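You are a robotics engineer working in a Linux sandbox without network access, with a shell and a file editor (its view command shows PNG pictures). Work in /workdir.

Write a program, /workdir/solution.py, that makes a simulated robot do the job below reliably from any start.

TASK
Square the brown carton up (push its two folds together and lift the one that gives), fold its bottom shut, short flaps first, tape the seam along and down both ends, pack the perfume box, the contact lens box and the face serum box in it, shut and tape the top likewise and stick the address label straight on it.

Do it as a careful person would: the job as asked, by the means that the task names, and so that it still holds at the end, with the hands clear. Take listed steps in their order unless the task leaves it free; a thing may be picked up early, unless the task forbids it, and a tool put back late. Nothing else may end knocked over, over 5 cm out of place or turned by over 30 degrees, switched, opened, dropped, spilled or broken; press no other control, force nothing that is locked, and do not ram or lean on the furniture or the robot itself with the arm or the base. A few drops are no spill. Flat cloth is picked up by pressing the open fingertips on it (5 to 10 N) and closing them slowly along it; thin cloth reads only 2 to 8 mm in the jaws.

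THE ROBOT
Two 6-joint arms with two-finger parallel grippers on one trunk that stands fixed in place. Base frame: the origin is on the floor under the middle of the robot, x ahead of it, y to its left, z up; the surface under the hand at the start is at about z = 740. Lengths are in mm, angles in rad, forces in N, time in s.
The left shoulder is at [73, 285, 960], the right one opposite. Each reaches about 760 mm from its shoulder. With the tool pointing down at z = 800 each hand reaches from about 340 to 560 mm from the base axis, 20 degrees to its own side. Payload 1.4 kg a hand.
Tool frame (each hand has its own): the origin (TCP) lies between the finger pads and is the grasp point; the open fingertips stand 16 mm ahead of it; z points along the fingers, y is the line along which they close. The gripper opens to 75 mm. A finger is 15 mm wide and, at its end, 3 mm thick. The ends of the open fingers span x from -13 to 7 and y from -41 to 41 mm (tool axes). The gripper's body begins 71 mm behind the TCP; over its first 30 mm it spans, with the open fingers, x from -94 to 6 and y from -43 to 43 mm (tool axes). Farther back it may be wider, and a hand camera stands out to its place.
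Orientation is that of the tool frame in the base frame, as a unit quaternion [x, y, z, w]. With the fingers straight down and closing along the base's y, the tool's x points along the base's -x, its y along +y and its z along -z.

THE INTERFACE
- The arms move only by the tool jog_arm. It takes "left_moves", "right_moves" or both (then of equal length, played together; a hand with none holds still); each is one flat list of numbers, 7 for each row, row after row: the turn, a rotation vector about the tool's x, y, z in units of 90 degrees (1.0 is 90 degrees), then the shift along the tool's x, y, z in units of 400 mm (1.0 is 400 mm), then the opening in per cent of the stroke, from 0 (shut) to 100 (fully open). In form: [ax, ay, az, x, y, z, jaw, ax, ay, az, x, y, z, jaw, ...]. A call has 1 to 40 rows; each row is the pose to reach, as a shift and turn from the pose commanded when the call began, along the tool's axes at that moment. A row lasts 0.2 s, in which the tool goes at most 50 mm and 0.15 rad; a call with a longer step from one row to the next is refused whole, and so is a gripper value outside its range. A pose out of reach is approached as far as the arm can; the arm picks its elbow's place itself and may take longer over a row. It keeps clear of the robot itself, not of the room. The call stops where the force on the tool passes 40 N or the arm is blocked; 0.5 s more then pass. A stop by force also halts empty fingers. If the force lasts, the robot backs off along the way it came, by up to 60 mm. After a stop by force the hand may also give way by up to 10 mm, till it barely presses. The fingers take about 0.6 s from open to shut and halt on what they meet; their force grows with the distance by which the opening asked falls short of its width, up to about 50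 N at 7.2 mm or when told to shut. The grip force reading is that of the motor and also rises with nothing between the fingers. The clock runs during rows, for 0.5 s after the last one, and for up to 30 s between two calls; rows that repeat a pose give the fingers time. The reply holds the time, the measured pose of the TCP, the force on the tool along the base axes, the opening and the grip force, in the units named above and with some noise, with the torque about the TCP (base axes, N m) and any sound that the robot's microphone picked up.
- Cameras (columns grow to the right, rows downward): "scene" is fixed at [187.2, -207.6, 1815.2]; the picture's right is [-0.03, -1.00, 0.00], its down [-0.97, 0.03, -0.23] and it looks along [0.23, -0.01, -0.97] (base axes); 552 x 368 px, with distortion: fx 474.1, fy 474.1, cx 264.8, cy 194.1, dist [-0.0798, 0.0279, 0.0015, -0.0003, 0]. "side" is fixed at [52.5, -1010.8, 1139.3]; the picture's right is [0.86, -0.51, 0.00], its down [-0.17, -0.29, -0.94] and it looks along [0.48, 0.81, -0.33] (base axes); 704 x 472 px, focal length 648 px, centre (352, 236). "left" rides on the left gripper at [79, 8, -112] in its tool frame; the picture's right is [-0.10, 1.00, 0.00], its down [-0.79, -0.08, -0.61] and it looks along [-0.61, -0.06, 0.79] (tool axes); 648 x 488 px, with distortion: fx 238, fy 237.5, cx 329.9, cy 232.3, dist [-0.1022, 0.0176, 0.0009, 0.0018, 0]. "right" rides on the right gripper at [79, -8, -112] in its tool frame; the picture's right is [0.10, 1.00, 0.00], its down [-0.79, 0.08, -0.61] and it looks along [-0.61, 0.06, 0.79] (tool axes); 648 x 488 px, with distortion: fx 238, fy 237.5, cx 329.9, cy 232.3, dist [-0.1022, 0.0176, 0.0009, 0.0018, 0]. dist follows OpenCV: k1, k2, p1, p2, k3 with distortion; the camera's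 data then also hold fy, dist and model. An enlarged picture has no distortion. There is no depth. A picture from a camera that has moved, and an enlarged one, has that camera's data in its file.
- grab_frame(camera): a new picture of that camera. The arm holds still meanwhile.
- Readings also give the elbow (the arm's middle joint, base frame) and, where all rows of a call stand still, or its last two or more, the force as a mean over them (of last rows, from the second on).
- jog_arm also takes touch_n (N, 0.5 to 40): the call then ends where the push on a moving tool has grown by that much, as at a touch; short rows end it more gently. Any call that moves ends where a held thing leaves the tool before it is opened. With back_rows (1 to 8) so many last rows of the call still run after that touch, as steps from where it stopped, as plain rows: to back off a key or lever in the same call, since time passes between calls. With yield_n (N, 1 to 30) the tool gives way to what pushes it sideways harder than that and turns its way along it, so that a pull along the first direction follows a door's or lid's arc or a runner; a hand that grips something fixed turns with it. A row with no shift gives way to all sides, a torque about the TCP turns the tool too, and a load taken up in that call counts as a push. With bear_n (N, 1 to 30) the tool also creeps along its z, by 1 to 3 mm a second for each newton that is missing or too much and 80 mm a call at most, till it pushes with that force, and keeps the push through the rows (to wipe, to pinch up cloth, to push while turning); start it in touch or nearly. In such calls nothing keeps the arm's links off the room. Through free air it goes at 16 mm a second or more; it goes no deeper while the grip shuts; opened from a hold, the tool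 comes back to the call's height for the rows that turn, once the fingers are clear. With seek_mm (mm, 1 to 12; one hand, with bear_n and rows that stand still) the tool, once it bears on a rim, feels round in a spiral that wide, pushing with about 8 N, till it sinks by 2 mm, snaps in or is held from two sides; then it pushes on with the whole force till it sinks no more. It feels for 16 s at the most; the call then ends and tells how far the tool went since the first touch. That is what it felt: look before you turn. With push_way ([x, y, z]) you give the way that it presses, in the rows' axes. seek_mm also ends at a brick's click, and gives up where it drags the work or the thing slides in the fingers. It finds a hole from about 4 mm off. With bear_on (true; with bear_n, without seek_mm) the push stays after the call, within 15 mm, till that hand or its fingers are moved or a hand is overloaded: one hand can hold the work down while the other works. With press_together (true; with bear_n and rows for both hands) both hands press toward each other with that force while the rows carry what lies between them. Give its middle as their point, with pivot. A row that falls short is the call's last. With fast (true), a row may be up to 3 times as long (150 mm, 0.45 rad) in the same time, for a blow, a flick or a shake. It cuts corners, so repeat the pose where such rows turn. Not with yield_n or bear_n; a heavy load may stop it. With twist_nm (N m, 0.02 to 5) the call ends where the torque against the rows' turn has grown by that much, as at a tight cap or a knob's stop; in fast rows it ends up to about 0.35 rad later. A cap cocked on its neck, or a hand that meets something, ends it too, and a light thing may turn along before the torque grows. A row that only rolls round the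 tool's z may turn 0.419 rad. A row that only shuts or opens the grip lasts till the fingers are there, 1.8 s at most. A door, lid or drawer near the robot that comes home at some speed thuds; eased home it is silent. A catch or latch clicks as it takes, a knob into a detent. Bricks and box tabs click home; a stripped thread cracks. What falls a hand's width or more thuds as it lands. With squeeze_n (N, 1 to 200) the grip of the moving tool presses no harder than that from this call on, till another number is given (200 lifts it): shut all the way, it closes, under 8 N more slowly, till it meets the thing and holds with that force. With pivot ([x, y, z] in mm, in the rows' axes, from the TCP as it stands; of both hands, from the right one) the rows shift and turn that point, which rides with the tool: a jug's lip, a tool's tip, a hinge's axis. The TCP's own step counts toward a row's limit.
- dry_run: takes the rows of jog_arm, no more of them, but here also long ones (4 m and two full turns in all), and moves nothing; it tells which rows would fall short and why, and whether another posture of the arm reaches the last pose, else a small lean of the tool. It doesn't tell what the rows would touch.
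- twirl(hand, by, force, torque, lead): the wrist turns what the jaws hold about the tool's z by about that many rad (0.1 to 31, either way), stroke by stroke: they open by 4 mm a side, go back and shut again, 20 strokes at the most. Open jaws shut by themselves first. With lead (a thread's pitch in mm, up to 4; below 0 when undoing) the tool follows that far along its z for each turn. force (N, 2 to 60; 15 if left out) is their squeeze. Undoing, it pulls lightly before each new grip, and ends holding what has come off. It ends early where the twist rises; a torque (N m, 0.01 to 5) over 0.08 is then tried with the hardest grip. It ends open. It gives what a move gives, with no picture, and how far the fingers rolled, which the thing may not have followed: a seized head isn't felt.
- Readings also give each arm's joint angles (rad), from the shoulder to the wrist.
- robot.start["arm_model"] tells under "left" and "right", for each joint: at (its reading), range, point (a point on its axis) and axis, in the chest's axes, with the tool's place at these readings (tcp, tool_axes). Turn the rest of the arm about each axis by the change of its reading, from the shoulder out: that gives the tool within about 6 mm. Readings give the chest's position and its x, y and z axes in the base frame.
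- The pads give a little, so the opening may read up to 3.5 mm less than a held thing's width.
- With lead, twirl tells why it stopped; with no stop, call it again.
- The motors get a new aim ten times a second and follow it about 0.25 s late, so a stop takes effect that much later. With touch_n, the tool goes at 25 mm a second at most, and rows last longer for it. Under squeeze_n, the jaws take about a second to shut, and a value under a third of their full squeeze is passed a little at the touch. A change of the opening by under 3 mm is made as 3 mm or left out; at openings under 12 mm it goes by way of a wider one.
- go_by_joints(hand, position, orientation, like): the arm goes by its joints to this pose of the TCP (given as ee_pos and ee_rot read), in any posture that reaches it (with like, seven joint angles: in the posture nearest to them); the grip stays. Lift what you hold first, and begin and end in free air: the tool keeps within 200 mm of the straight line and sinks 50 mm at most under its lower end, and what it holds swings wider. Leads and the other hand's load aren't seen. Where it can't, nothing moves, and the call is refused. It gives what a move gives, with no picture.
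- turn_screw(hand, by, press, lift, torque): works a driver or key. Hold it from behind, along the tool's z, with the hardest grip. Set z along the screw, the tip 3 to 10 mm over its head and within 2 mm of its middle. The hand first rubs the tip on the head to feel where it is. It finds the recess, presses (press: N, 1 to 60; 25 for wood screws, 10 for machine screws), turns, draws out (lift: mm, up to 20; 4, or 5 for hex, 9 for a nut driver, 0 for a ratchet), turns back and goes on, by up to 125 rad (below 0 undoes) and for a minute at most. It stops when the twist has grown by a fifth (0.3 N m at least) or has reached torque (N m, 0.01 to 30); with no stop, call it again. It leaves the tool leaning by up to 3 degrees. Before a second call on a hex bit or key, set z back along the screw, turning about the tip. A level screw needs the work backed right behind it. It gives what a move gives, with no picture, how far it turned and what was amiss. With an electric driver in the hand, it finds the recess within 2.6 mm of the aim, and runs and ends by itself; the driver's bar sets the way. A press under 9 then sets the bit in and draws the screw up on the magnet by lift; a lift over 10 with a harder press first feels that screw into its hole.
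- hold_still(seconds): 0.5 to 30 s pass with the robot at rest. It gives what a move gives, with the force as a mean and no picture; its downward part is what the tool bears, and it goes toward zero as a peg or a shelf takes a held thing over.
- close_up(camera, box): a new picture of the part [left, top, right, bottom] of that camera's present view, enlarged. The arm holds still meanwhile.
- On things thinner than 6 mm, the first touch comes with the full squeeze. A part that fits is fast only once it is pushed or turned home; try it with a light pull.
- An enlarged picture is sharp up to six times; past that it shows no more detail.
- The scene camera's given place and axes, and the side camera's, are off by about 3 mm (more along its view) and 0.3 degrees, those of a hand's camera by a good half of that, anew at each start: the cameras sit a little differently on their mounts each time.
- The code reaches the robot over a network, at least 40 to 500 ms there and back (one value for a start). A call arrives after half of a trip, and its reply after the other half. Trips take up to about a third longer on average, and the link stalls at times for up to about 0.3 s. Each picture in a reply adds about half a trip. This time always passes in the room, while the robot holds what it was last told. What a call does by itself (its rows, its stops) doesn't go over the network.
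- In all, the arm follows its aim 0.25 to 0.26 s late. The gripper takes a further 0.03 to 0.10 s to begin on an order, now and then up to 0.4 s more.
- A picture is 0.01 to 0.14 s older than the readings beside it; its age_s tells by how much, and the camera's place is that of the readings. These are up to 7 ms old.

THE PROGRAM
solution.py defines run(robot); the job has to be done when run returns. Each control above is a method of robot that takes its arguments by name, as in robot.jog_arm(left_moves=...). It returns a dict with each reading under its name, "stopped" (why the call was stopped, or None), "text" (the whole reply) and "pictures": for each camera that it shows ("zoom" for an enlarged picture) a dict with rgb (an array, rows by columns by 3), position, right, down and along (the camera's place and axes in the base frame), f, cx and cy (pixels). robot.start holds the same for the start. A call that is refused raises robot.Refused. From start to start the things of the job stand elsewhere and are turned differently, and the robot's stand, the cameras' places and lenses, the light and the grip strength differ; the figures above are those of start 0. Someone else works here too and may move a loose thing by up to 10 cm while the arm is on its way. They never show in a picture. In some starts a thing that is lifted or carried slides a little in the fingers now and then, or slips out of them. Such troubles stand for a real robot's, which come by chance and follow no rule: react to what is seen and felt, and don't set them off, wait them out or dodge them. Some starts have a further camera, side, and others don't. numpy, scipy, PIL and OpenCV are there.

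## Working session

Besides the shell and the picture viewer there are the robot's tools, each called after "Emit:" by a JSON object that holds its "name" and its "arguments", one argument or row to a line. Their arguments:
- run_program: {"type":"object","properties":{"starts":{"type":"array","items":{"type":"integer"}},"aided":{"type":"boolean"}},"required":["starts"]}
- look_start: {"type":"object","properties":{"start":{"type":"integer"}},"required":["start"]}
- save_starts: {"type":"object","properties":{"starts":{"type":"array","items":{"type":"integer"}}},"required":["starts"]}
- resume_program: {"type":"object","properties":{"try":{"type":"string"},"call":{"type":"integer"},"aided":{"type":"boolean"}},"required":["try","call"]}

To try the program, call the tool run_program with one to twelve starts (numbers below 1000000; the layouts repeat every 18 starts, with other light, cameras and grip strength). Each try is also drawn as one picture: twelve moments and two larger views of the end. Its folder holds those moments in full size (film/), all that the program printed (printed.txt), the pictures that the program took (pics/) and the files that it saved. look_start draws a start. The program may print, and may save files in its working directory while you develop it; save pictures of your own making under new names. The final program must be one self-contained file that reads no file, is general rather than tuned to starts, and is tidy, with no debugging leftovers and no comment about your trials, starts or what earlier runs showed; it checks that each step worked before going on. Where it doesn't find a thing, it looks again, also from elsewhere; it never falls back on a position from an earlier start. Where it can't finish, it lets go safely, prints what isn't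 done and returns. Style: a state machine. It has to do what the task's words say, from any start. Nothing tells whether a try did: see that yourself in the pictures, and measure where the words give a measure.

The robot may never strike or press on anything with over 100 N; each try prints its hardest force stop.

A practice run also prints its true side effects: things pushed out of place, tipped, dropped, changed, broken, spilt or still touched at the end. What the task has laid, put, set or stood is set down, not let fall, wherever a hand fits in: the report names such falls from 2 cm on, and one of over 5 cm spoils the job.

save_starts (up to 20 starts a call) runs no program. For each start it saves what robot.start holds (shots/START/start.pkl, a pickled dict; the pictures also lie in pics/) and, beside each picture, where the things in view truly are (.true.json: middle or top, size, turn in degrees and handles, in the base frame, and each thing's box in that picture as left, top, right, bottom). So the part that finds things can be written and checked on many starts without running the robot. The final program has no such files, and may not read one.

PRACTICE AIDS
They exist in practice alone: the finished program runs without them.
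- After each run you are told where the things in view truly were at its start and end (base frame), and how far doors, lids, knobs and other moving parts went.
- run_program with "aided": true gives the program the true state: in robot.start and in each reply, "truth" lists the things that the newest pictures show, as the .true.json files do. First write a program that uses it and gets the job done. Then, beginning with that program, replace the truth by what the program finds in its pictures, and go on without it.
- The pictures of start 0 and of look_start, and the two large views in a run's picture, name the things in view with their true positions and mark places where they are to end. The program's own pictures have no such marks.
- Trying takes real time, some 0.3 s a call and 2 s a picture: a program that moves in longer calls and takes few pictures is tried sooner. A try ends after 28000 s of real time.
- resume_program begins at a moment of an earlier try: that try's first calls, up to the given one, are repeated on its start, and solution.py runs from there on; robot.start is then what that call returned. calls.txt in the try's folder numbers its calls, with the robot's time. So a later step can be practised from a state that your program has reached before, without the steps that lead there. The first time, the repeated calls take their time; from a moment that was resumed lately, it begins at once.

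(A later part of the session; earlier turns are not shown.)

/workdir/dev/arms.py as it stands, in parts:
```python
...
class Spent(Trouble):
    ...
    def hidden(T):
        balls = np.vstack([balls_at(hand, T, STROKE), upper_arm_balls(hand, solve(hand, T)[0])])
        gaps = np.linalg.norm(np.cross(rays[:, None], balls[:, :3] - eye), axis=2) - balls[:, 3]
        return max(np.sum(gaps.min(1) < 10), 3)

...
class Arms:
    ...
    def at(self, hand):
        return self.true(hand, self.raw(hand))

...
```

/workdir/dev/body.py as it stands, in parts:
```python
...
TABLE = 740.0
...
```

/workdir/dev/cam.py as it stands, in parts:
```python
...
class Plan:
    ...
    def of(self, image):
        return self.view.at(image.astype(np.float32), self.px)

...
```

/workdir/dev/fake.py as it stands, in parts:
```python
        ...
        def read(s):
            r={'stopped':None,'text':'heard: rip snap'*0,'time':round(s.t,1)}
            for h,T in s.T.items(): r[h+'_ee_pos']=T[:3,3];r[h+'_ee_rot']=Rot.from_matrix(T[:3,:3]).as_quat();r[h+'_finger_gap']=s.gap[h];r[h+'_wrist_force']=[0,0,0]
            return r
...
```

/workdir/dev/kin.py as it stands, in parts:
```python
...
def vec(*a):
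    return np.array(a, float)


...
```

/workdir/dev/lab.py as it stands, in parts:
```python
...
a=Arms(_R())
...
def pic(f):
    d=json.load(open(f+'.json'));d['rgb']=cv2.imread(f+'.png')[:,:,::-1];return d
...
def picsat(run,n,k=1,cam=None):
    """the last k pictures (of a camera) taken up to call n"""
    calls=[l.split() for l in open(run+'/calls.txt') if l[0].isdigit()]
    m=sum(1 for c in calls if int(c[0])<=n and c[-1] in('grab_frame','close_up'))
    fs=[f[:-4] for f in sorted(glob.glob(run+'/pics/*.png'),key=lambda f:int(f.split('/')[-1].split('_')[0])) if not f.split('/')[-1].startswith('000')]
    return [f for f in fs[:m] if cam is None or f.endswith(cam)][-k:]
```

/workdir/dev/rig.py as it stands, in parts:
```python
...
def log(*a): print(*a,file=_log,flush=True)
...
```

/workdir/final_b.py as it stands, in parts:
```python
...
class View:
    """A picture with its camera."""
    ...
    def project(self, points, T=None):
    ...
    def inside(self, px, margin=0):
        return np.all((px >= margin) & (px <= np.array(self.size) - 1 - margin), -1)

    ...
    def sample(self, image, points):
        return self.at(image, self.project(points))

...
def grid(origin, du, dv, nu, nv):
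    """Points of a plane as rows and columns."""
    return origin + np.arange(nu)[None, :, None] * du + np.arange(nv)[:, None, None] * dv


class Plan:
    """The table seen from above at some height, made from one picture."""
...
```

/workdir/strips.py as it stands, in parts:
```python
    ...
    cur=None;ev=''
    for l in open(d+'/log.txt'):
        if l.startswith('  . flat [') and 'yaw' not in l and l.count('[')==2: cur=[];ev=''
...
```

```bash
cd /workdir && cat dev/cam.py dev/lab.py dev/rig.py
```

```text
# ---------------------------------------------------------------- pictures

# Colours as (log red/green, log green/blue) against the table's white, and how far they may stray.
BROWN, PINK, BLUE, GREEN = (0.21, 0.31, 0.15), (0.31, -0.12, 0.17), (-0.55, -0.37, 0.3), (-0.26, 0.15, 0.15)
BROWN_BOARD = (0.26, 0.38)
RED, AMBER, TAPE = (0.95, 0.05, 0.4), (0.45, 0.9, 0.35), (0.4, 0.75, 0.28)


class View:
    """A picture with its camera."""

    def __init__(self, data, T=None, white=None):
        self.rgb = np.ascontiguousarray(data["rgb"])
        self.f = vec(data["f"], data.get("fy", data["f"]))
        self.c = vec(data["cx"], data["cy"]) - 0.5
        self.dist = np.zeros(5) if data.get("dist") is None else np.array(data["dist"], float)
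        self.T = pose(frame(data["along"], np.array(data["right"])), data["position"]) if T is None else T
        self.size = self.rgb.shape[1::-1]
        self.white = self.table_white() if white is None else white
        self.level = cv2.GaussianBlur(self.rgb.astype(np.float32), (0, 0), 0.8) / self.white.astype(np.float32)
        logs = np.log(self.level + 0.02)
        self.chroma = logs[..., :2] - logs[..., 1:]
        self.grey = self.level.mean(2)
        self.hidden = self.mount = None

    def table_white(self):
        """The colour of the table top: the commonest bright, nearly grey one."""
        px = self.project(grid(vec(200, -750, TABLE), 8 * X, 8 * Y, 70, 150).reshape(-1, 3))
        px = px[self.inside(px)].round().astype(int)
        rgb = cv2.blur(self.rgb, (3, 3)).astype(float) + 1
        c = rgb[px[:, 1], px[:, 0]] if len(px) > 500 else rgb[::4, ::4].reshape(-1, 3)
        c = c[c[:, 1] > 0.7 * np.percentile(c[:, 1], 90)]
        chroma = np.log(c[:, :2] / c[:, 1:])
        grey = (np.abs(chroma - (0.02, 0.1)) < (0.13, 0.19)).all(1)
        return np.median(c[grey] if grey.sum() > 30 else c, 0)

    def mask(self, colour, darkest=0.12):
        return (np.linalg.norm(self.chroma - np.float32(colour[:2]), axis=2) < colour[2]) & (self.grey > darkest)

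    def project(self, points, T=None):
        T = self.T if T is None else T
        p = (np.asarray(points, float) - T[:3, 3]) @ T[:3, :3]
        depth = np.maximum(p[..., 2], 1.0)
        x, y = np.clip(p[..., 0] / depth, -4, 4), np.clip(p[..., 1] / depth, -4, 4)
        k1, k2, p1, p2, k3 = self.dist
        r2 = x * x + y * y
        k = 1 + r2 * (k1 + r2 * (k2 + r2 * k3))
        u = x * k + 2 * p1 * x * y + p2 * (r2 + 2 * x * x)
        v = y * k + p1 * (r2 + 2 * y * y) + 2 * p2 * x * y
        return np.stack([u, v], -1) * self.f + self.c

    def rays(self, pixels):
        K = np.array([[self.f[0], 0, self.c[0]], [0, self.f[1], self.c[1]], [0, 0, 1]])
        px = np.asarray(pixels, float).reshape(-1, 1, 2)
        xy = cv2.undistortPointsIter(px, K, self.dist, None, None, (cv2.TERM_CRITERIA_COUNT, 30, 0))[:, 0]
        return np.column_stack([xy, np.ones(len(xy))]) @ self.T[:3, :3].T

    def on_level(self, pixels, z):
        d = self.rays(pixels)
        return self.T[:3, 3] + d * ((z - self.T[2, 3]) / d[:, 2])[:, None]

    def inside(self, px, margin=0):
        return np.all((px >= margin) & (px <= np.array(self.size) - 1 - margin), -1)

    def at(self, image, px):
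        px = px.astype(np.float32)
        return cv2.remap(image, px[..., 0], px[..., 1], cv2.INTER_LINEAR)

    def sample(self, image, points):
        return self.at(image, self.project(points))

    def tint(self, colour):
        """How much of a colour each pixel has; grey and black give none."""
        way = vec(colour[0], colour[1]) / (colour[0] ** 2 + colour[1] ** 2)
        return ((self.chroma @ way) * self.grey).astype(np.float32)


def grid(origin, du, dv, nu, nv):
    """Points of a plane as rows and columns."""
    return origin + np.arange(nu)[None, :, None] * du + np.arange(nv)[:, None, None] * dv


class Plan:
    """The table seen from above at some height, made from one picture."""

    def __init__(self, view, z, step=2.0, low=(120, -850), high=(800, 520)):
        self.view, self.step, self.origin = view, step, vec(low[0], low[1], z)
        points = grid(self.origin, step * X, step * Y, int((high[0] - low[0]) / step), int((high[1] - low[1]) / step))
        self.px = view.project(points)
        self.seen = view.inside(self.px, 1)

    def of(self, image):
        return self.view.at(image.astype(np.float32), self.px)

    def match(self, parts, yaws):
        """The best place for a pattern of parts: (mask, corners in the pattern's frame, weight).

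        Returns the pattern's pose on the table and the weighted shares of the parts that their masks cover.
        """
        images = [self.of(mask) for mask, _, _ in parts]
        reach = int(max(np.abs(corners).max() for _, corners, _ in parts) * 1.42 / self.step) + 1
        top, found = -np.inf, None
        for yaw in yaws:
            R, total = rot(Z, yaw + 1e-9), 0
            for image, (_, corners, weight) in zip(images, parts):
                kernel = np.zeros((2 * reach + 1,) * 2, np.float32)
                cv2.fillPoly(kernel, [((corners @ R[:2, :2].T / self.step + reach) * 16).astype(np.int32)], 1, shift=4)
                total = total + cv2.filter2D(image, -1, kernel * (weight / kernel.sum()), borderType=cv2.BORDER_CONSTANT)
            row, column = np.unravel_index(total.argmax(), total.shape)
            if total[row, column] > top:
                top, found = total[row, column], pose(R, (*self.origin[:2] + self.step * vec(column, row), TABLE))
        return found, top


def oblong(x0, x1, y0, y1):
    return np.array([(x0, y0), (x1, y0), (x1, y1), (x0, y1)], float)


def disc(x, y, radius):
    turn = np.linspace(0, 2 * np.pi, 32, endpoint=False)
    return np.column_stack([x + radius * np.cos(turn), y + radius * np.sin(turn)])


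def edge_points(corners, step=5.0):
    """Points along a line of corners, with the line's direction at each."""
    points, along = [], []
    for a, b in zip(corners[:-1], corners[1:]):
        a, b = np.array(a, float), np.array(b, float)
        n = max(1, int(np.linalg.norm(b - a) / step))
        points.append(a + ((np.arange(n) + 0.5) / n)[:, None] * (b - a))
        along.append(np.tile(unit(b - a), (n, 1)))
    return np.vstack(points), np.vstack(along)


def find_edges(view, T, image, points, along, outward, reach, least):
    """Where the image falls off most, across each edge point and within reach (pixels) of it."""
    px = view.project(points, T)
    tangent = view.project(points + along, T) - px
    tangent /= np.linalg.norm(tangent, axis=1)[:, None] + 1e-9
    normal = tangent[:, ::-1] * (1, -1)
    normal *= np.sign(((view.project(points + outward, T) - px) * normal).sum(1))[:, None]
    steps = np.arange(-reach - 1.5, reach + 1.51, 0.25)
    across = px[:, None] + steps[None, :, None] * normal[:, None]
    line = view.at(image, across)
    fall = line[:, :-12] - line[:, 12:]
    fall[~(view.inside(across[:, :-12], 1) & view.inside(across[:, 12:], 1))] = 0
    best = (fall * (1 - 0.3 * np.abs(steps[6:-6]) / reach)).argmax(1)
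    found = px + normal * steps[best + 6][:, None]
    return found, normal, fall[np.arange(len(best)), best] > least


def own_hand(view, gap):
    """The pixels of a hand's picture that its own fingers and body cover."""
    mask = np.zeros(view.size[::-1], np.uint8)
    for sign in (1, -1):
        finger = np.array([(7, -1, 18), (7, 5, 18), (-11, -1, 18), (-11, 5, 18), (7, -1, -62), (7, 30, -62),
                           (-60, -1, -40), (-60, 20, -62)], float)
        finger[:, 1] = sign * (finger[:, 1] + gap / 2)
        cv2.fillConvexPoly(mask, cv2.convexHull(view.project(finger, view.mount).astype(np.int32)), 1)
    palm = np.array([(x, y, z) for x in (8, -95) for y in (-66, 66) for z in (-56, -86)] + [(-15, 30, -200), (-15, -30, -200)])
    cv2.fillConvexPoly(mask, cv2.convexHull(view.project(palm, view.mount).astype(np.int32)), 1)
    return cv2.dilate(mask, np.ones((7, 7), np.uint8)) > 0


def nudged(T, x):
    return T @ pose(cv2.Rodrigues(np.asarray(x[:3], float))[0], x[3:6])


def fit_edges(view, edges, image, place, size, reaches, least=0.2):
    """Fits a thing's edges to a picture. place(x) gives the camera's pose in the thing's frame.

    Returns x, the share of the edge points that were found where they belong, and the fit's normal matrix.
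    """
    points, along, outward = edges
    x = np.zeros(len(size))
    for reach in reaches:
        found, normal, ok = find_edges(view, place(x), image, points, along, outward, reach, least)
        if view.hidden is not None:
            ok &= view.at(view.hidden.astype(np.uint8), found[None])[0] == 0
        if ok.sum() < 12:
            return x, 0.0, None

        def misses(y):
            return ((view.project(points[ok], place(y)) - found[ok]) * normal[ok]).sum(1)

        fit = least_squares(misses, x, loss="cauchy", f_scale=max(0.5, reach / 6), x_scale=size, max_nfev=15)
        x = fit.x
    return x, (np.abs(fit.fun) < 1.2).sum() / len(points), fit.jac.T @ fit.jac


def slid(C, x):
    """C moved over the table by x, y and turned about its own origin."""
    return pose(rot(Z, x[2]) @ C[:3, :3], C[:3, 3] + vec(x[0], x[1], 0))


def box_edges(middle, half, eye, step=4.0):
    """Points on the outline of a box as seen from the eye, with the directions along the outline and outward."""
    parts = []
    for axis, a, b in product(range(3), (-1, 1), (-1, 1)):
        along, u, v = np.roll(np.eye(3), -axis, 0) * vec(1, a, b)[:, None]
        shown = [(eye - middle) @ face > half @ np.abs(face) for face in (u, v)]
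        if shown[0] != shown[1]:
            points, ways = edge_points([middle + half * (u + v + end * along) for end in (-1, 1)], step)
            parts.append((points, ways, np.tile(v if shown[0] else u, (len(points), 1))))
    return joined_edges(*parts)


def ring_edges(middle, radius):
    outward = np.column_stack([disc(0, 0, 1), np.zeros(32)])
    outward = np.vstack([outward, outward @ rot(Z, np.pi / 32)])
    return middle + radius * outward, np.cross(outward, Z), outward


def joined_edges(*parts):
    return tuple(np.vstack(arrays) for arrays in zip(*parts))
"""offline: all modules, ideal arms"""
import os,sys,types,numpy as np
os.makedirs('/tmp/fake',exist_ok=True);_d=os.getcwd();os.chdir('/tmp/fake')
_src=open('/workdir/solution.py').read()
exec(compile(_src,'solution.py','exec'),globals());os.chdir(_d)
import pickle,json,glob
class _R: start=pickle.load(open('/workdir/shots/8/start.pkl','rb'))
a=Arms(_R())
def truth(i):
    T={}
    for f in glob.glob(f'/workdir/shots/{i}/pics/*.true.json'):
        for t in json.load(open(f))['things']: T[t['name']]=t
    return T
def seen(f):
    (rgb,fo,c,T,white),K=pickle.load(open(f,'rb'))
    v=View(dict(rgb=rgb,f=fo[0],fy=fo[1],cx=c[0]+.5,cy=c[1]+.5),T,white)
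    return Sight(v,np.zeros(rgb.shape[:2],bool),False),K
def tile(ims,n,w=500):
    ims=[cv2.resize(i if i.ndim==3 else np.dstack([i]*3),(w,w*3//4),interpolation=cv2.INTER_AREA) for i in ims]
    ims+=[np.zeros_like(ims[0])]*(-len(ims)%n)
    cv2.imwrite('/tmp/a.png',np.vstack([np.hstack(ims[i:i+n]) for i in range(0,len(ims),n)])[:,:,::-1])
def ck(f):
    d=pickle.load(open(glob.glob(f)[0],'rb'));J=Job.__new__(Job);J.__dict__.update(d['j']);J.arms=Arms.__new__(Arms);J.arms.__dict__.update(d['a']);J.arms.__dict__.setdefault('failures',Counter());J.arms.__dict__.setdefault('park',a.park);'edges' in d['j'] and J.__dict__.update(front=J.edges is not None and J.edges[0]);return J
def why(arms,hand,steps,gap,others=None):
    for n,(T,avoid,touch) in enumerate(steps):
        q,m=arms.solve(hand,T);b=arms.balls(hand,T,gap);depth=(b[:,:3]-T[:3,3])@T[:3,2]+b[:,3];hind=(depth<-12)|(np.arange(len(b))>=2*len(FINGER))
        def w(bs,bx):
            if not bx: return '-'
            D=np.array([box_distance(*x,bs) for x in bx]);i,j=np.unravel_index(D.argmin(),D.shape);return f'{D.min():.0f}(box{i},ball{j})'
        print(' ',n,f'reach {m/DEG*2-6:.0f} j{np.minimum(q-Q_LOW,Q_HIGH-q).argmin()}','avoid',w(b,avoid),'touch',w(b[hind],touch+[TOP]),f'own {arms.own_room(hand,T,b):.0f}','' if others is None else round(ball_clearance(b,others)-10))
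_choose=choose
def explain(f):
    global choose
    def c(arms,hand,at,options,steps,gap,enough,others=None):
        p=_choose(arms,hand,at,options,steps,gap,enough,others);print(hand,p.at and p.at.args,round(p.spare,1));p.at and why(arms,hand,steps(p.at),gap,others);return p
    choose=c
    try: return f()
    finally: choose=_choose
def pic(f):
    d=json.load(open(f+'.json'));d['rgb']=cv2.imread(f+'.png')[:,:,::-1];return d
def handview(run,f,gap):
    d=pickle.load(open(sorted(glob.glob(run+'/*.ck'),key=lambda f:int(f[:-3].split('_')[-1]))[-1],'rb'));A=Arms.__new__(Arms);A.__dict__.update(d['a'])
    h=f.split('_')[-1];mount=d['e']['mount'][h];D=pic(f);raw=View(D,white=np.ones(3)).T@inv(mount);T=A.true(h,raw)
    v=View(D,T@mount);v.mount=mount;v.hidden=own_hand(v,gap);return v,T
def picsat(run,n,k=1,cam=None):
    """the last k pictures (of a camera) taken up to call n"""
    calls=[l.split() for l in open(run+'/calls.txt') if l[0].isdigit()]
    m=sum(1 for c in calls if int(c[0])<=n and c[-1] in('grab_frame','close_up'))
    fs=[f[:-4] for f in sorted(glob.glob(run+'/pics/*.png'),key=lambda f:int(f.split('/')[-1].split('_')[0])) if not f.split('/')[-1].startswith('000')]
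    return [f for f in fs[:m] if cam is None or f.endswith(cam)][-k:]

# ---- development only
import pickle, time, os, glob, sys, types, traceback
np.set_printoptions(precision=1,suppress=True,linewidth=200)
_m=types.ModuleType("sol");sys.modules["sol"]=_m
for _c in(View,Carton): setattr(_m,_c.__name__,_c);_c.__module__="sol"
_log=open('log.txt','w')
def log(*a): print(*a,file=_log,flush=True)
def note(*a): log('  .',*[round(float(x),2 if abs(x)<1.01 else 1) if isinstance(x,(float,np.floating)) else np.array(x) if isinstance(x,tuple) else x for x in a])
class Spy:
    def __init__(s,r): s.r=r;s.n=0;s.start=r.start;s.truth=r.start.get('truth',[]);s.Refused=r.Refused;s.t=0
    def __getattr__(s,k):
        def f(**kw):
            s.n+=1
            r=getattr(s.r,k)(**kw)
            if r.get('truth'): s.truth=r['truth']
            s.t=r.get('time',s.t)
            if k in('jog_arm','hold_still','go_by_joints'):
                for l in r['text'].split('\n'):
                    if l.strip() and not l.startswith(('hardest press','stops so far','left_','right_','time','chest','left joints','right joints')): log(f'  .{l[7:]}' if l.startswith('heard') else f'   TEXT[{s.n}] {l[:200]}')
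            return r
        return f
_k=[0]
def keep(view,name):
    _k[0]+=1
    im=(view.rgb if hasattr(view,'rgb') else view)[:,:,::-1].copy();cv2.putText(im,f'{_k[0]} {name}',(5,22),0,.7,(0,255,255),2)
    cv2.imwrite(f'v{_k[0]:03d}_{name}.png',im)
def describe(K): return f"{K.middle[0]:.0f} {K.middle[1]:.0f} {'L' if K.lying else 'SU'[K.upper==LID]} yaw {K.yaw:.0f} skew {K.skew/DEG:.0f} {np.round(K.flaps[K.upper]/DEG).astype(int)}"
def drawn(v,K):
    im=v.rgb.copy()
    for T,half in K.panels()[4:]:
        for p in v.project(apply(T,RIM[::3]*half)): cv2.circle(im,(int(p[0]+.5),int(p[1]+.5)),1,(0,255,0),-1)
    return im
STATES='find_flat calibrate survey clear_table lay_ready square stand_up fold_shorts fold_longs tape check_tape turn_over pack peel_label stick_label tidy'.split()
class Dev(Job):
    def __init__(s,robot,stop=None,resume=None):
        s.stop,s.first=stop,'find_flat'
        if not resume:
            super().__init__(Spy(robot));s.side=View(robot.start['pictures']['side']) if 'side' in robot.start['pictures'] else None;return
        d=pickle.load(open(glob.glob(f'/workdir/runs/{resume[0]}/*_{resume[1]}.ck')[0],'rb'));r=Spy(robot);r.n=d['n']
        s.__dict__.update(d['j']);g=d['j'].get('gun_places',0);g!=0 and s.__dict__.update(gun_home=g[0] if g else None,gun_taken=None);s.__dict__.setdefault('brought',None);s.__dict__.setdefault('pinch',None);s.robot=r;s.stop,s.first=stop,d['state'];s.taped=dict.fromkeys(s.taped,True)
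        s.arms=Arms.__new__(Arms);s.arms.__dict__.update(d['a']);s.arms.__dict__.setdefault('failures',Counter());s.arms.__dict__.setdefault('park',{h:parking(h,vec(400,0,1800)) for h in HANDS});s.arms.robot=r;'edges' in d['j'] and s.__dict__.update(front=None if s.edges is None else s.edges[0]);s.faults=Trouble,robot.Refused,ValueError,IndexError,cv2.error;s.arms.guard=s.guard if s.front is not None else None
        s.eyes=Eyes.__new__(Eyes);s.eyes.__dict__.update(d['e']);s.eyes.__dict__.setdefault('backdrop',np.zeros(s.eyes.lens['scene'].size[::-1],np.float32));s.eyes.white=s.eyes.white['scene'] if isinstance(s.eyes.white,dict) else s.eyes.white;s.eyes.robot=r;s.eyes.arms=s.arms
    def ck(s,name):
        cut=lambda o:{k:v for k,v in o.__dict__.items() if k not in('robot','arms','eyes','guard','faults')}
        if not s.label_held and not s.pinch: pickle.dump(dict(a=cut(s.arms),e=cut(s.eyes),j=cut(s),n=s.robot.n,state=name),open(f'{name}_{s.robot.n}.ck','wb'))
    def run(s):
        state=getattr(s,s.first);n=-1
        while state:
            name=state.__name__
            if s.robot.n!=n: s.ck(name);log(f'{name} n={s.robot.n} t={s.robot.t:.0f} cpu={time.process_time():.0f}')
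            n=s.robot.n
            if name==s.stop: s.ck(name);return
            try: state=state()
            except s.faults as t:
                log('!!',name,t,[f.name for f in traceback.extract_tb(t.__traceback__)][2:],s.robot.n);s.counts['shots']+=1;s.counts['shots']<3 and s.shot('trouble');state=None if s.stop else s.recover(state,t)
        log('END',s.robot.t,s.undone());s.shot('end')
    def let_go(s,*a):
        try: super().let_go(*a)
        except Exception as t: log('!! let_go',t,[f.name for f in traceback.extract_tb(t.__traceback__)][2:],s.robot.n);raise
    def look_anew(s,state):
        try: return super().look_anew(state)
        except Exception as t: log('!! look_anew',t,[f.name for f in traceback.extract_tb(t.__traceback__)][2:],s.robot.n);raise
    def shot(s,tag):
        p=s.K.middle if s.K else vec(400,-100,760);keep(s.eyes.zoom(p,260),tag)
        if s.side:
            c=s.side.project(p);k=200*s.side.f[0]/np.linalg.norm(s.side.T[:3,3]-p);w,h=s.side.size
            keep(s.robot.close_up(camera='side',box=[int(x) for x in(max(0,c[0]-k*1.5),max(0,c[1]-k),min(w,c[0]+k*1.5),min(h,c[1]+k))])['pictures']['zoom']['rgb'],tag)
    def see(s,*a,**k):
        S=super().see(*a,**k);keep(drawn(S.view,s.K),'see');pickle.dump(((S.view.rgb,S.view.f,S.view.c,S.view.T,S.view.white),s.K),open(f'see{_k[0]:03d}.pkl','wb'))
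        T={t['name'].replace('brown carton','c'):t for t in s.robot.truth}
        if T: log('    true',' '.join(sorted(f"{''.join(w[0] for w in k.split()[1:3])}={t['now']:.0f}" for k,t in T.items() if 'now' in t)))
        return S
SNAP=None
def film(J,cams=('scene',)):
    global SNAP
    def f(hand,tag,M=None):
        a=J.arms;note(tag,a.at(hand)[:3,3],'miss',a.miss(hand),'F',a.force(hand),a.gap(hand))
        for c in cams: keep(J.eyes.zoom(J.K.middle,230) if c=='scene' else J.eyes.look(hand if c=='own' else c),tag)
        if M: versus(J,M)
    SNAP=f;return J
def versus(J,M):
    N=('front','right','back','left');names=['brown carton']+[f'brown carton {n} wall' for n in N[1:]]+[f'brown carton {n} {w} flap' for w in('bottom','top') for n in N]
    T={t['name']:t for t in J.robot.truth}
    log('     ',*[f"{''.join(w[0] for w in k.split()[2:4]) or 'fw'}{np.round(np.array(T[k]['centre'])-b[0][:3,3]).astype(int)}" for b,k in zip(M.panels(),names) if k in T])
def which(robot,*cands):
    def t(run,n): return next(float(l.split()[1]) for l in open(f'/workdir/runs/{run}/calls.txt') if l.split()[0]==str(n))
    return min(cands,key=lambda c:abs(t(*c)-robot.start['time']))
```

```bash
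cd /workdir && cat dev/eyes.py && sed -n 1,20p dev/fake.py | cut -c1-260 && ls runs/102_start7005 | head -30
```

```text
# ---------------------------------------------------------------- cameras and calibration

FIX_SPREAD = np.r_[np.full(6, 2.5 * DEG), 10, 10, 6]
MODEL_SPREAD = np.r_[np.full(3, 0.25 * DEG), np.full(3, 1.2)]


class Eyes:
    """Takes pictures and gives each its camera's true pose."""

    def __init__(self, robot, arms):
        self.robot, self.arms = robot, arms
        pictures = robot.start["pictures"]
        self.mount = {h: inv(arms.raw(h)) @ View(pictures[h]).T for h in HANDS}
        self.lens = {name: View(pictures[name]) for name in (*HANDS, "scene")}
        self.white = None
        self.backdrop = np.zeros(self.lens["scene"].size[::-1], np.float32)

    def look(self, camera):
        reply = self.robot.grab_frame(camera=camera)
        data = reply["pictures"][camera]
        if camera not in HANDS:
            view = View(data)
            self.white = view.white
            return view
        raw = View(data, white=np.ones(3)).T @ inv(self.mount[camera])
        view = View(data, self.arms.true(camera, raw) @ self.mount[camera])
        view.raw, view.mount = raw, self.mount[camera]
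        view.hidden = own_hand(view, self.arms.gap(camera))
        return view

    def zoom(self, point, radius):
        """An enlarged scene picture round a point."""
        lens = self.lens["scene"]
        middle = lens.project(point)
        half = radius * lens.f[0] / np.linalg.norm(lens.T[:3, 3] - point) * vec(1.3, 1)
        box = np.r_[np.maximum(middle - half, 0), np.minimum(middle + half, lens.size)]
        reply = self.robot.close_up(camera="scene", box=[int(v) for v in box])
        return View(reply["pictures"]["zoom"], white=self.white)

    def closer(self, view, point, radius):
        """The same where the view is the scene camera's; a hand's picture is close enough as it is."""
        return self.zoom(point, radius) if view.mount is None else view

    def note_backdrop(self, K):
        """Notes where the scene camera sees brown that isn't the flat carton."""
        view = self.look("scene")
        points = np.vstack([apply(T, RIM * half) for T, half in K.panels()])
        carton = np.zeros(self.backdrop.shape, np.uint8)
        cv2.fillConvexPoly(carton, cv2.convexHull(view.project(points).astype(np.int32)), 1)
        beside = cv2.dilate(carton, np.ones((19, 19), np.uint8)) == 0
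        self.backdrop[beside] = ((cv2.blur(brownness(view), (5, 5)) > -0.5) & (view.grey > 0.1))[beside]

    def sight(self, point):
        """An enlarged picture for finding the carton in, but for what the arms hide."""
        view = self.zoom(point, 200)
        balls = []
        for hand in HANDS:
            balls += [self.arms.balls(hand), upper_arm_balls(hand, self.arms.solve(hand, self.arms.at(hand))[0])]
        points = view.on_level(np.indices(view.size).T, TABLE).reshape(view.rgb.shape)
        return Sight(view, covered(view, np.vstack(balls)), self.lens["scene"].sample(self.backdrop, points) > 0.5)

    def go_looking(self, hand, point, way, distances, boxes):
        """Takes the hand to where its camera sees a point, looking about that way."""
        arms, others = self.arms, self.arms.balls(OTHER[hand])
        tilts = [np.eye(3)] + [rot(axis, a * DEG) for a in (15, 30) for axis in (-Y, X, -X, Y)]
        tilts += [rot(Z, a * DEG) for a in (-35, 35, -50, 50)]
        for tilt, distance, yaw in choices(tilts, distances, sorted(range(-180, 180, 20), key=abs)):
            sight = tilt @ unit(way)
            T = pose(frame(sight, rot(Z, yaw * DEG + 0.01) @ -Y) @ rot(X, -0.3), point - sight * distance) @ inv(self.mount[hand])
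            if arms.solve(hand, T)[1] > 0.1 and arms.room(hand, T, boxes, others, STROKE) > 25:
                arms.grip(hand, STROKE, squeeze_n=200)
                return arms.travel(hand, T, boxes, guarded=False)
        raise Trouble(f"the {hand} camera can't get a view")

    def viewpoints(self, hand, middle, boxes, count=7):
        """Poses from which the hand's camera sees a point, unlike enough to tell all joint offsets apart.

        The longer the search goes on, the farther from the point they may lie.
        """
        arms, others = self.arms, self.arms.balls(OTHER[hand])
        poses = []
        for n in range(10000):
            R = down(*arms.random.uniform((-100, -40, -55), (100, 40, 55)))
            sight = R @ unit(vec(-0.33, 0, 1.0))
            T = placed(R, middle - sight * (arms.random.uniform(250, 360) + min(n / 40, 180)), self.mount[hand][:3, 3])
            if sight[2] < -0.6 and 200 < T[0, 3] < 540 and arms.solve(hand, T)[1] > 0.15:
                if arms.room(hand, T, boxes, others) > 60:
                    poses.append((T, self.sensitivity(hand, T)))
            if len(poses) == 60:
                break
        known, chosen = np.eye(9), []
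        for _ in range(min(count, len(poses))):
            T, J = poses.pop(int(np.argmax([np.linalg.slogdet(known + J.T @ J)[1] for _, J in poses])))
            known += J.T @ J
            chosen.append(T)
        return sorted(chosen, key=lambda T: arms.solve(hand, T)[0][5])

    def sensitivity(self, hand, T):
        base = self.arms.true(hand, T, np.zeros(9)) @ self.mount[hand]
        moved = [self.arms.true(hand, T, step) @ self.mount[hand] for step in np.diag(FIX_SPREAD) / 10]
        return np.array([difference(base, M) / MODEL_SPREAD for M in moved]).T * 10

    def calibrate(self, hand, sights):
        """Fits the arm's offsets to sights: (tool pose read, camera pose seen, that fit's normal matrix).

        Returns each sight's misfit.
        """
        spreads = [np.linalg.inv(normal / 9 + 1e-6 * np.eye(6)) + np.diag(MODEL_SPREAD ** 2) for _, _, normal in sights]
        weights = [np.linalg.inv(np.linalg.cholesky(spread)) for spread in spreads]

        def misses(x):
            rows = [weight @ difference(seen, self.arms.true(hand, raw, x * FIX_SPREAD) @ self.mount[hand])
                    for (raw, seen, _), weight in zip(sights, weights)]
            return np.concatenate(rows + [x])

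        fit = least_squares(misses, self.arms.fix[hand] / FIX_SPREAD, loss="soft_l1", f_scale=2.0)
        self.arms.fix[hand] = fit.x * FIX_SPREAD
        return np.linalg.norm(fit.fun[:-9].reshape(-1, 6), axis=1)


def difference(A, B):
    """The turn and shift that lead from A to B, in A's axes."""
    D = inv(A) @ B
    return np.r_[rotvec(D[:3, :3]), D[:3, 3]]
#!/usr/bin/env python3
"""fake.py layouts...: the whole job on an ideal kinematic robot; perception is stubbed."""
import sys,os
from multiprocessing import Pool
def table_edges(view):
    plan = Plan(view, TABLE, 4.0, (120, -700), (700, 560))
    bare = (plan.of(_bare(view)) > 0.5) & plan.seen
    bare = cv2.morphologyEx(bare.astype(np.uint8), cv2.MORPH_OPEN, np.ones((4, 4), np.uint8))
    _, labels, stats, _ = cv2.connectedComponentsWithStats(bare)
    bare = stats[labels, 4] * (labels > 0) > 500
    fronts, lefts = bare.argmax(1)[bare.any(1)], len(bare) - bare[::-1].argmax(0)[bare.any(0)]
    return plan.origin[:2] + plan.step * vec(np.percentile(fronts, 25), np.percentile(lefts, 70))
def _bare(view): return (np.linalg.norm(view.chroma, axis=2) < 0.09) & (view.grey > 0.74)
def one(case):
    i=case%18;os.system(f'rm -rf /tmp/fake{case}');os.makedirs(f'/tmp/fake{case}',exist_ok=True);os.chdir(f'/tmp/fake{case}')
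    G={'__name__':'sol_'};exec(compile(open('/workdir/solution.py').read(),'solution.py','exec'),G);globals().update(G)
    import json
    T={t['name']:t for f in glob.glob(f'/workdir/shots/{i}/pics/*.true.json') for t in json.load(open(f))['things']}
    S=pickle.load(open(f'/workdir/shots/{i}/start.pkl','rb'));v=View(S['pictures']['scene'])
    N=('front','right','back','left');names=['brown carton']+[f'brown carton {n} wall' for n in N[1:]]+[f'brown carton {n} {w} flap' for w in('bottom','top') for n in N]
calibrate_23.ck
calibrate_41.ck
calibrate_5.ck
calls.txt
check_tape_383.ck
clear_table_52.ck
film
film.png
find_flat_0.ck
fold_longs_242.ck
fold_longs_264.ck
fold_shorts_198.ck
fold_shorts_220.ck
lay_ready_100.ck
lay_ready_74.ck
log.txt
pack_447.ck
pack_474.ck
pack_497.ck
pics
printed.txt
see001.pkl
see002.pkl
see003.pkl
see004.pkl
see005.pkl
see006.pkl
see007.pkl
see008.pkl
see011.pkl
```

```bash
cd /workdir && cat > /tmp/t.py <<'E'
exec(open('/workdir/dev/lab.py').read())
def survey_pic(run):
    L=open(run+'/log.txt').read().split('\n')
    n=next((int(l.split()[1][2:]) for l in L if l.startswith('clear_table n=')),None)
    return n and picsat(run,n,1,'scene')[0]
runs=sorted(glob.glob('runs/102_*'))
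ims=[]
for r in runs:
    f=survey_pic(r);v=View(pic(f));P=Plan(v,TABLE,3.0,(100,-900),(900,700))
    im=np.dstack([P.of(v.rgb[...,c]) for c in range(3)]).astype(np.uint8)
    im=np.ascontiguousarray(im.transpose(1,0,2)[::-1,::-1])
    s=int(r.split('start')[1]);cv2.putText(im,f'{s} L{s%18}',(5,20),0,.6,(255,0,0),2)
    ims.append(im)
cv2.imwrite('/tmp/a.png',np.vstack([np.hstack(ims[i:i+3]) for i in range(0,12,3)])[:,:,::-1])
E
python3 /tmp/t.py
```

```text
(no output)
```

View /tmp/a.png

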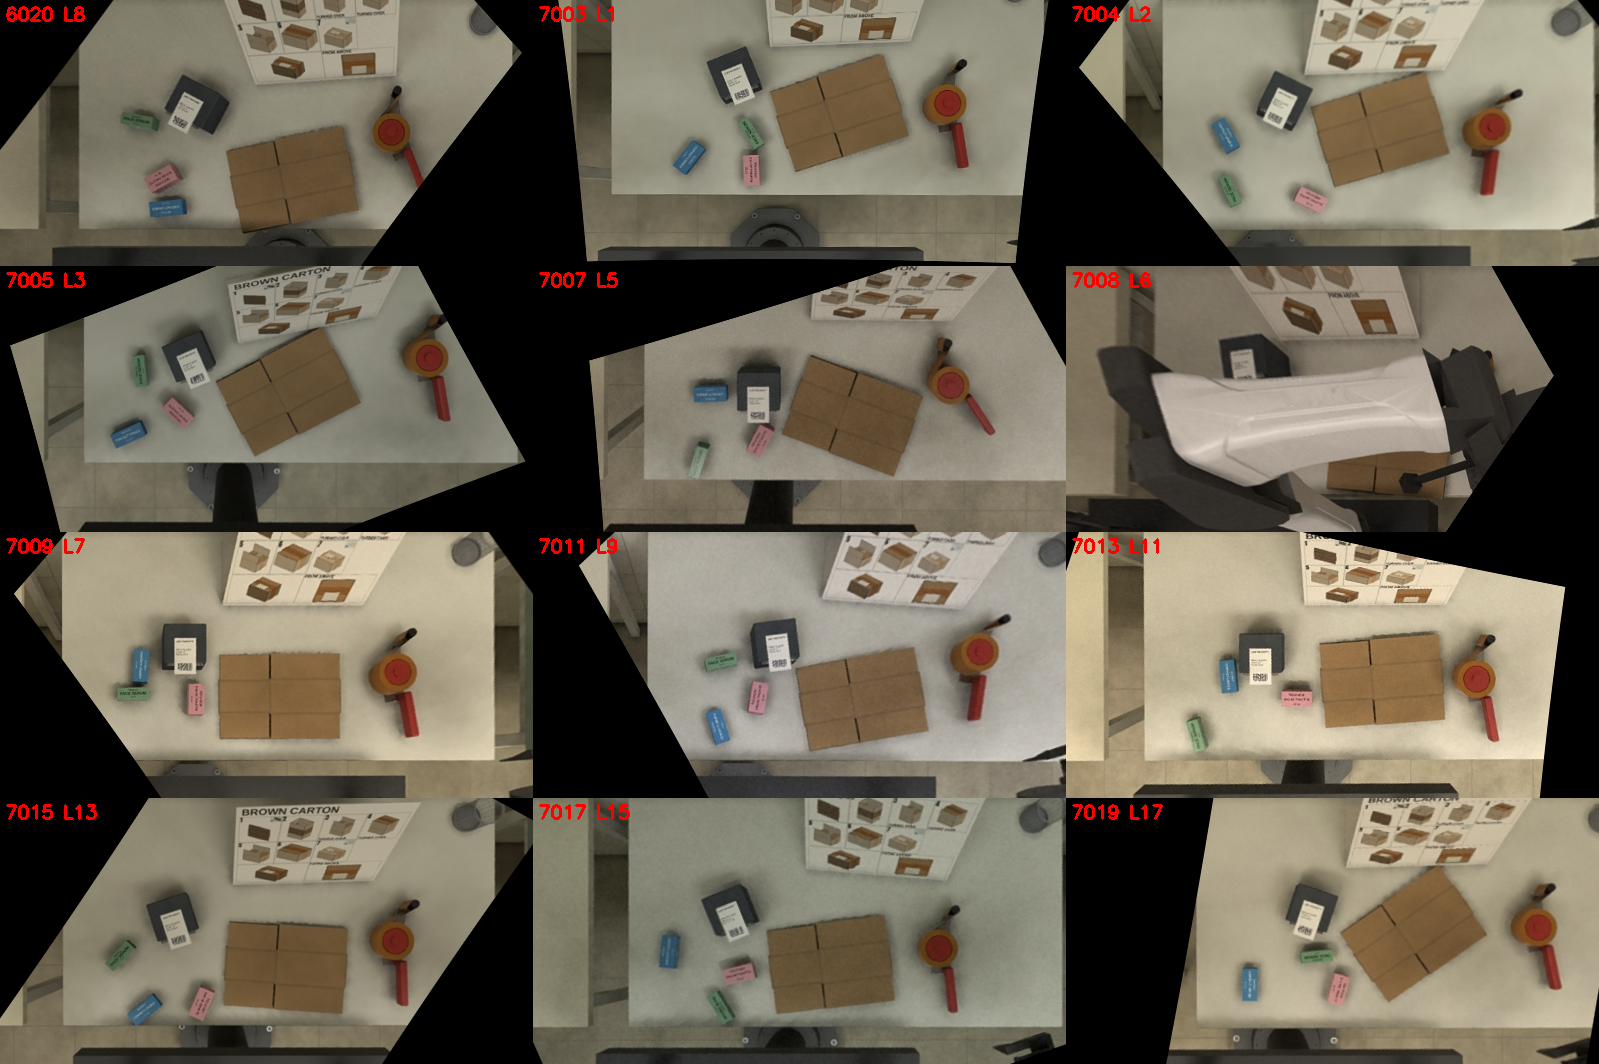

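```bash
cd /workdir && cat > /tmp/edge.py <<'E'
def first_step(view, points):
    """The first long, straight step from the table's colour to another one, along rows of points that run outward."""
    px = view.project(points)
    seen = view.inside(px, 2) & (view.hidden is None or view.at(view.hidden.astype(np.uint8), px) == 0)
    logs = cv2.blur(np.log(view.at(view.level, px) + 0.02), (1, 5))
    plain = (np.ptp(logs, axis=2) < 0.14) & (logs.mean(2) > -0.45) & seen
    counted = plain[:, :-6] & seen[:, 6:]
    before, step = (np.linalg.norm(logs[:, a:a - 7] - logs[:, b:b - 7], axis=2) for a, b in ((0, 2), (2, 6)))
    counted = counted[:, :-1]
    votes = (counted & (step > 0.07 + 2 * before)).sum(0)
    long = (votes > 0.5 * seen[:, 6:-1].sum(0)) & (votes > 40)
    return points[0, long.argmax() + 5] if long.any() else None


def table_front(view):
    edge = first_step(view, grid(vec(420, -700, TABLE), -3 * X, 4 * Y, 100, 270))
    return edge if edge is None else edge[0]


def table_left(view):
    edge = first_step(view, grid(vec(320, 260, TABLE), 3 * Y, 4 * X, 130, 100))
    return np.inf if edge is None else edge[1]
E
cat > /tmp/t.py <<'E'
exec(open('/workdir/dev/lab.py').read());exec(open('/tmp/edge.py').read())
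res={}
for r in sorted(glob.glob('runs/09[0-9]_*')+glob.glob('runs/10[0-9]_*')):
    s=int(r.split('start')[1])
    fs=sorted(glob.glob(r+'/pics/*_scene.png'),key=lambda f:int(f.split('/')[-1].split('_')[0]))
    if len(fs)<12: continue
    v=View(pic(fs[10][:-4]));f=table_front(v)
    res.setdefault(s%18,[]).append(f"{r[5:8]}/{s}:{f and round(f)},{table_left(v):.0f}")
for k in sorted(res): print(k,*res[k])
E
python3 /tmp/t.py
```

```text
0 090/1008:None,299 095/3006:None,296 097/3996:135,302 101/5004:None,299 101/6012:141,302 101/7002:219,inf
1 095/3007:312,458 097/3997:306,455 100/5005:309,inf 101/6013:309,458 102/7003:315,458
2 090/2000:234,413 100/5006:252,404 101/6014:246,413 102/7004:234,401
3 090/1011:309,455 095/3009:315,449 097/3999:318,458 101/6015:315,452 102/7005:309,440
4 090/2002:246,inf 095/3010:234,inf 097/4000:249,inf 101/6016:228,inf
5 090/2003:264,inf 095/3011:267,inf 097/4001:261,inf 100/5009:258,356 102/7007:258,359
6 095/3012:141,452 097/4002:213,449 101/6018:213,452 102/7008:None,inf
7 090/2005:249,503 100/5011:246,500 102/7009:240,506
8 090/2006:213,452 100/5012:207,461 101/6020:162,455 102/6020:162,455
9 095/3015:213,350 097/4005:237,353 100/5013:216,347 102/7011:213,350
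10 090/2008:138,506 100/5014:None,509 101/6022:None,inf
11 095/3017:243,458 100/5015:249,inf 102/7013:213,458
12 090/1020:315,inf 095/3018:315,398 097/4008:312,404
13 095/3019:210,506 097/4009:207,503 100/5017:219,506 102/7015:210,503
14 097/4010:243,458 101/6026:216,455
15 090/2013:237,392 095/3021:213,407 100/5019:213,410 102/7017:234,404
16 090/2014:270,455 097/4012:270,455 101/6028:267,458
17 090/1025:240,305 095/3023:249,299 097/4013:213,308 100/5021:243,305 102/7019:240,302
```

```bash
cd /workdir && cat > /tmp/t.py <<'E'
exec(open('/workdir/dev/lab.py').read())
ims=[]
for r in '100_start5006 102_start7004 102_start6020 100_start5014 095_start3012 101_start5004 095_start3010 102_start7019'.split():
    r='runs/'+r
    fs=sorted(glob.glob(r+'/pics/*_scene.png'),key=lambda f:int(f.split('/')[-1].split('_')[0]))
    v=View(pic(fs[10][:-4]));P=grid(vec(420,600,TABLE),-2*Y,-2*X,700,160)
    im=np.clip(v.sample(v.level,P)*200,0,255).astype(np.uint8);cv2.putText(im,r[5:],(5,20),0,.6,(255,0,0),2)
    im[105,:20]=255;ims.append(im)
cv2.imwrite('/tmp/a.png',np.vstack([np.hstack(ims[i:i+2]) for i in range(0,8,2)])[:,:,::-1])
E
python3 /tmp/t.py
```

```text
(no output)
```

View /tmp/a.png

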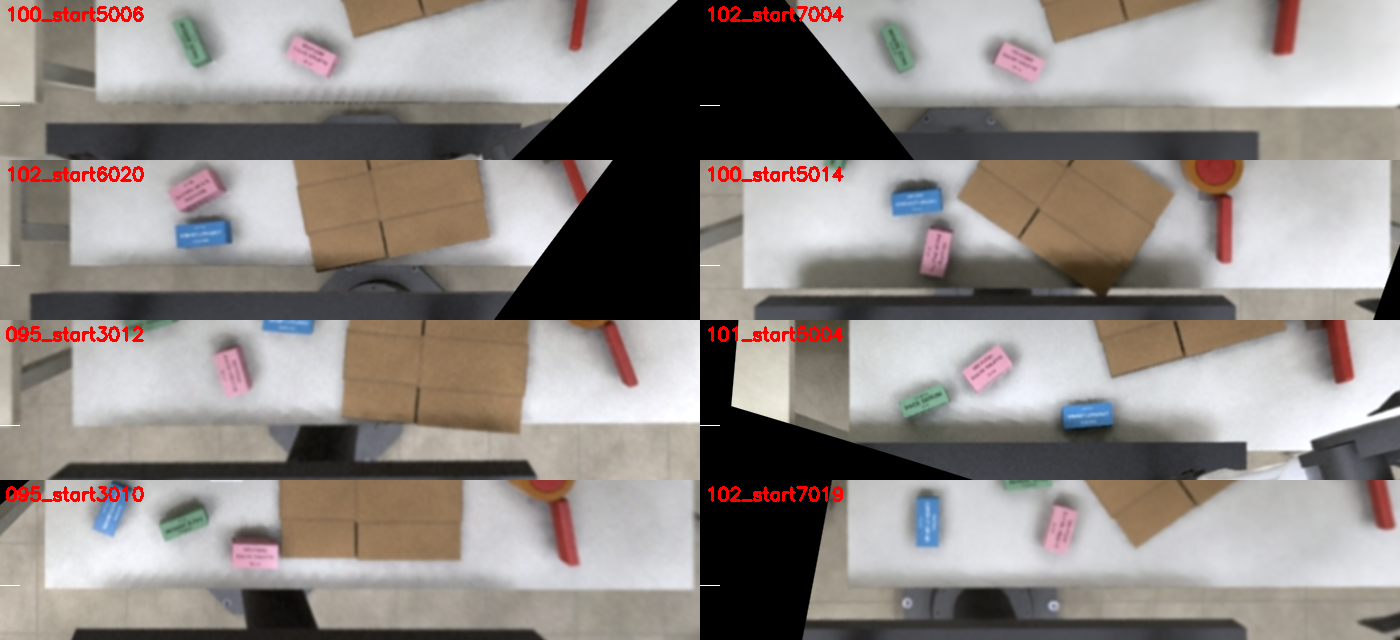

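```bash
cd /workdir && cat > /tmp/edge.py <<'E'
def first_step(view, points):
    """The first long, straight and sharp step from the table's colour to another one, along rows of points that run outward."""
    px = view.project(points)
    seen = view.inside(px, 2)
    if view.hidden is not None:
        seen &= view.at(view.hidden.astype(np.uint8), px) == 0
    logs = cv2.blur(np.log(view.at(view.level, px) + 0.02), (1, 5))
    plain = (np.ptp(logs, axis=2) < 0.2) & (logs.mean(2) > -0.7) & seen
    change = np.linalg.norm(logs[:, 3:] - logs[:, :-3], axis=2)
    sharp = plain[:, :-9] & plain[:, 2:-7] & seen[:, 9:] & (change[:, 3:-3] > 0.05 + 1.5 * (change[:, :-6] + change[:, 6:]))
    votes = cv2.dilate(sharp.astype(np.uint8), np.ones((1, 3))).sum(0)
    long = votes > np.maximum(0.4 * seen[:, 9:].sum(0), 40)
    return points[0, long.argmax() + 6] if long.any() else None


def table_front(view):
    edge = first_step(view, grid(vec(420, -700, TABLE), -3 * X, 4 * Y, 100, 270))
    return edge if edge is None else edge[0]


def table_left(view):
    edge = first_step(view, grid(vec(320, 260, TABLE), 3 * Y, 4 * X, 130, 100))
    return np.inf if edge is None else edge[1]
E
cat > /tmp/t.py <<'E'
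exec(open('/workdir/dev/lab.py').read());exec(open('/tmp/edge.py').read())
res={}
for r in sorted(glob.glob('runs/0[89][0-9]_*')+glob.glob('runs/10[0-9]_*')):
    s=int(r.split('start')[1])
    fs=sorted(glob.glob(r+'/pics/*_scene.png'),key=lambda f:int(f.split('/')[-1].split('_')[0]))
    if len(fs)<12: continue
    v=View(pic(fs[10][:-4]));f=table_front(v)
    res.setdefault(s%18,[]).append(f"{s}:{f and round(f)},{table_left(v):.0f}")
for k in sorted(res): print(k,*res[k])
E
python3 /tmp/t.py
```

```text
0 1008:None,305 3006:None,299 3996:None,305 5004:None,302 6012:141,308 7002:144,inf
1 3007:309,464 3997:303,461 5005:306,inf 6013:303,464 7003:312,461
2 2000:204,416 5006:219,410 6014:210,416 7004:207,407
3 1011:306,458 3009:312,455 3999:312,461 6015:312,458 7005:306,446
4 2002:213,inf 3010:201,inf 4000:216,inf 6016:198,inf
5 2003:261,inf 3011:264,inf 4001:258,inf 5009:255,inf 7007:255,362
6 3012:207,458 4002:210,452 6018:210,458 7008:None,inf
7 2005:216,506 5011:210,503 7009:213,512
8 2006:162,458 5012:201,467 6020:156,461 6020:156,461
9 3015:210,356 4005:213,359 5013:216,353 7011:210,353
10 2008:135,509 5014:147,515 6022:None,inf
11 3017:210,461 5015:213,inf 7013:213,461
12 1020:312,inf 3018:312,401 4008:309,407
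13 3019:210,509 4009:204,509 5017:216,512 7015:213,inf
14 4010:219,464 6026:210,inf
15 2013:207,398 3021:210,413 5019:210,416 7017:210,410
16 2014:264,464 4012:267,458 6028:264,464
17 1025:210,308 3023:219,305 4013:210,311 5021:213,308 7019:207,305
```

```bash
cd /workdir && cat > /tmp/edge.py <<'E'
def first_step(view, points):
    """The first long, straight and sharp step from the table's colour to another one, along rows of points that run outward."""
    px = view.project(points)
    seen = view.inside(px, 2)
    if view.hidden is not None:
        seen &= view.at(view.hidden.astype(np.uint8), px) == 0
    logs = cv2.blur(np.log(view.at(view.level, px) + 0.02), (1, 5))
    plain = (np.ptp(logs, axis=2) < 0.25) & (logs.mean(2) > -1) & seen
    counted = plain[:, :-9] & plain[:, 2:-7] & seen[:, 9:]
    change = np.linalg.norm(logs[:, 3:] - logs[:, :-3], axis=2)
    sharp = counted & (change[:, 3:-3] > 0.04 + 1.2 * (change[:, :-6] + change[:, 6:]))
    votes = cv2.dilate(sharp.astype(np.uint8), np.ones((1, 3))).sum(0)
    long = votes > np.maximum(0.35 * counted.sum(0), 35)
    global V;V=votes/np.maximum(0.35 * counted.sum(0), 35)
    return points[0, long.argmax() + 6] if long.any() else None


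def table_front(view):
    edge = first_step(view, grid(vec(400, -700, TABLE), -3 * X, 4 * Y, 95, 290))
    return edge if edge is None else edge[0]


def table_left(view):
    edge = first_step(view, grid(vec(320, 260, TABLE), 3 * Y, 4 * X, 130, 100))
    return np.inf if edge is None else edge[1]
E
cat > /tmp/t.py <<'E'
exec(open('/workdir/dev/lab.py').read());exec(open('/tmp/edge.py').read())
res={}
for r in sorted(glob.glob('runs/0[89][0-9]_*')+glob.glob('runs/10[0-9]_*')):
    s=int(r.split('start')[1])
    fs=sorted(glob.glob(r+'/pics/*_scene.png'),key=lambda f:int(f.split('/')[-1].split('_')[0]))
    if len(fs)<12: continue
    v=View(pic(fs[10][:-4]));f=table_front(v);k=(V>1).argmax() if f else len(V)
    t=f"{V[:max(k-3,1)].max():.1f}/{V[k:k+3].max() if f else 0:.1f}"
    res.setdefault(s%18,[]).append(f"{s}:{f and round(f)}({t}),{table_left(v):.0f}")
for k in sorted(res): print(k,*res[k])
E
python3 /tmp/t.py
```

```text
0 1008:166(0.2/2.2),305 3006:175(0.3/2.4),299 3996:154(0.4/2.6),305 5004:178(0.4/2.4),302 6012:160(0.3/2.6),305 7002:160(0.4/2.6),inf
1 3007:310(0.0/2.9),461 3997:301(0.1/2.9),458 5005:304(0.0/2.9),inf 6013:304(0.1/2.9),464 7003:313(0.0/2.9),461
2 2000:205(0.1/2.5),416 5006:220(0.2/2.2),410 6014:211(0.2/1.6),416 7004:208(0.1/2.5),407
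3 1011:307(0.0/2.9),458 3009:310(0.0/2.9),452 3999:313(0.1/2.9),461 6015:313(0.0/2.9),458 7005:307(0.1/2.8),446
4 2002:214(0.2/2.3),inf 3010:202(0.2/1.9),inf 4000:217(0.2/2.2),inf 6016:199(0.2/2.2),inf
5 2003:262(0.2/2.7),inf 3011:265(0.0/2.9),inf 4001:259(0.0/2.8),inf 5009:256(0.2/2.6),359 7007:256(0.2/2.6),362
6 3012:211(0.2/2.4),458 4002:211(0.2/2.8),452 6018:214(0.2/2.7),458 7008:298(0.8/1.1),inf
7 2005:217(0.1/2.2),503 5011:211(0.1/2.1),503 7009:214(0.1/2.2),512
8 2006:214(0.3/1.6),458 5012:208(0.2/1.9),464 6020:211(0.4/1.7),461 6020:211(0.4/1.7),461
9 3015:211(0.2/1.7),353 4005:214(0.1/2.5),359 5013:217(0.2/2.5),353 7011:214(0.2/2.4),353
10 2008:157(0.2/2.8),509 5014:166(0.3/2.7),515 6022:157(0.3/1.2),inf
11 3017:211(0.1/2.0),461 5015:214(0.2/2.1),inf 7013:214(0.1/2.5),461
12 1020:313(0.2/2.8),inf 3018:313(0.3/2.9),401 4008:310(0.4/2.8),407
13 3019:211(0.2/2.4),509 4009:205(0.1/2.4),509 5017:217(0.4/2.0),512 7015:214(0.2/2.3),509
14 4010:217(0.2/2.7),464 6026:211(0.1/2.1),458
15 2013:208(0.4/1.6),398 3021:211(0.4/2.2),413 5019:211(0.3/2.1),416 7017:211(0.2/1.8),410
16 2014:265(0.0/3.0),461 4012:268(0.1/2.9),458 6028:265(0.1/2.8),464
17 1025:211(0.1/2.6),308 3023:220(0.2/2.5),305 4013:211(0.3/2.1),311 5021:214(0.2/2.7),308 7019:208(0.2/1.8),305
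```

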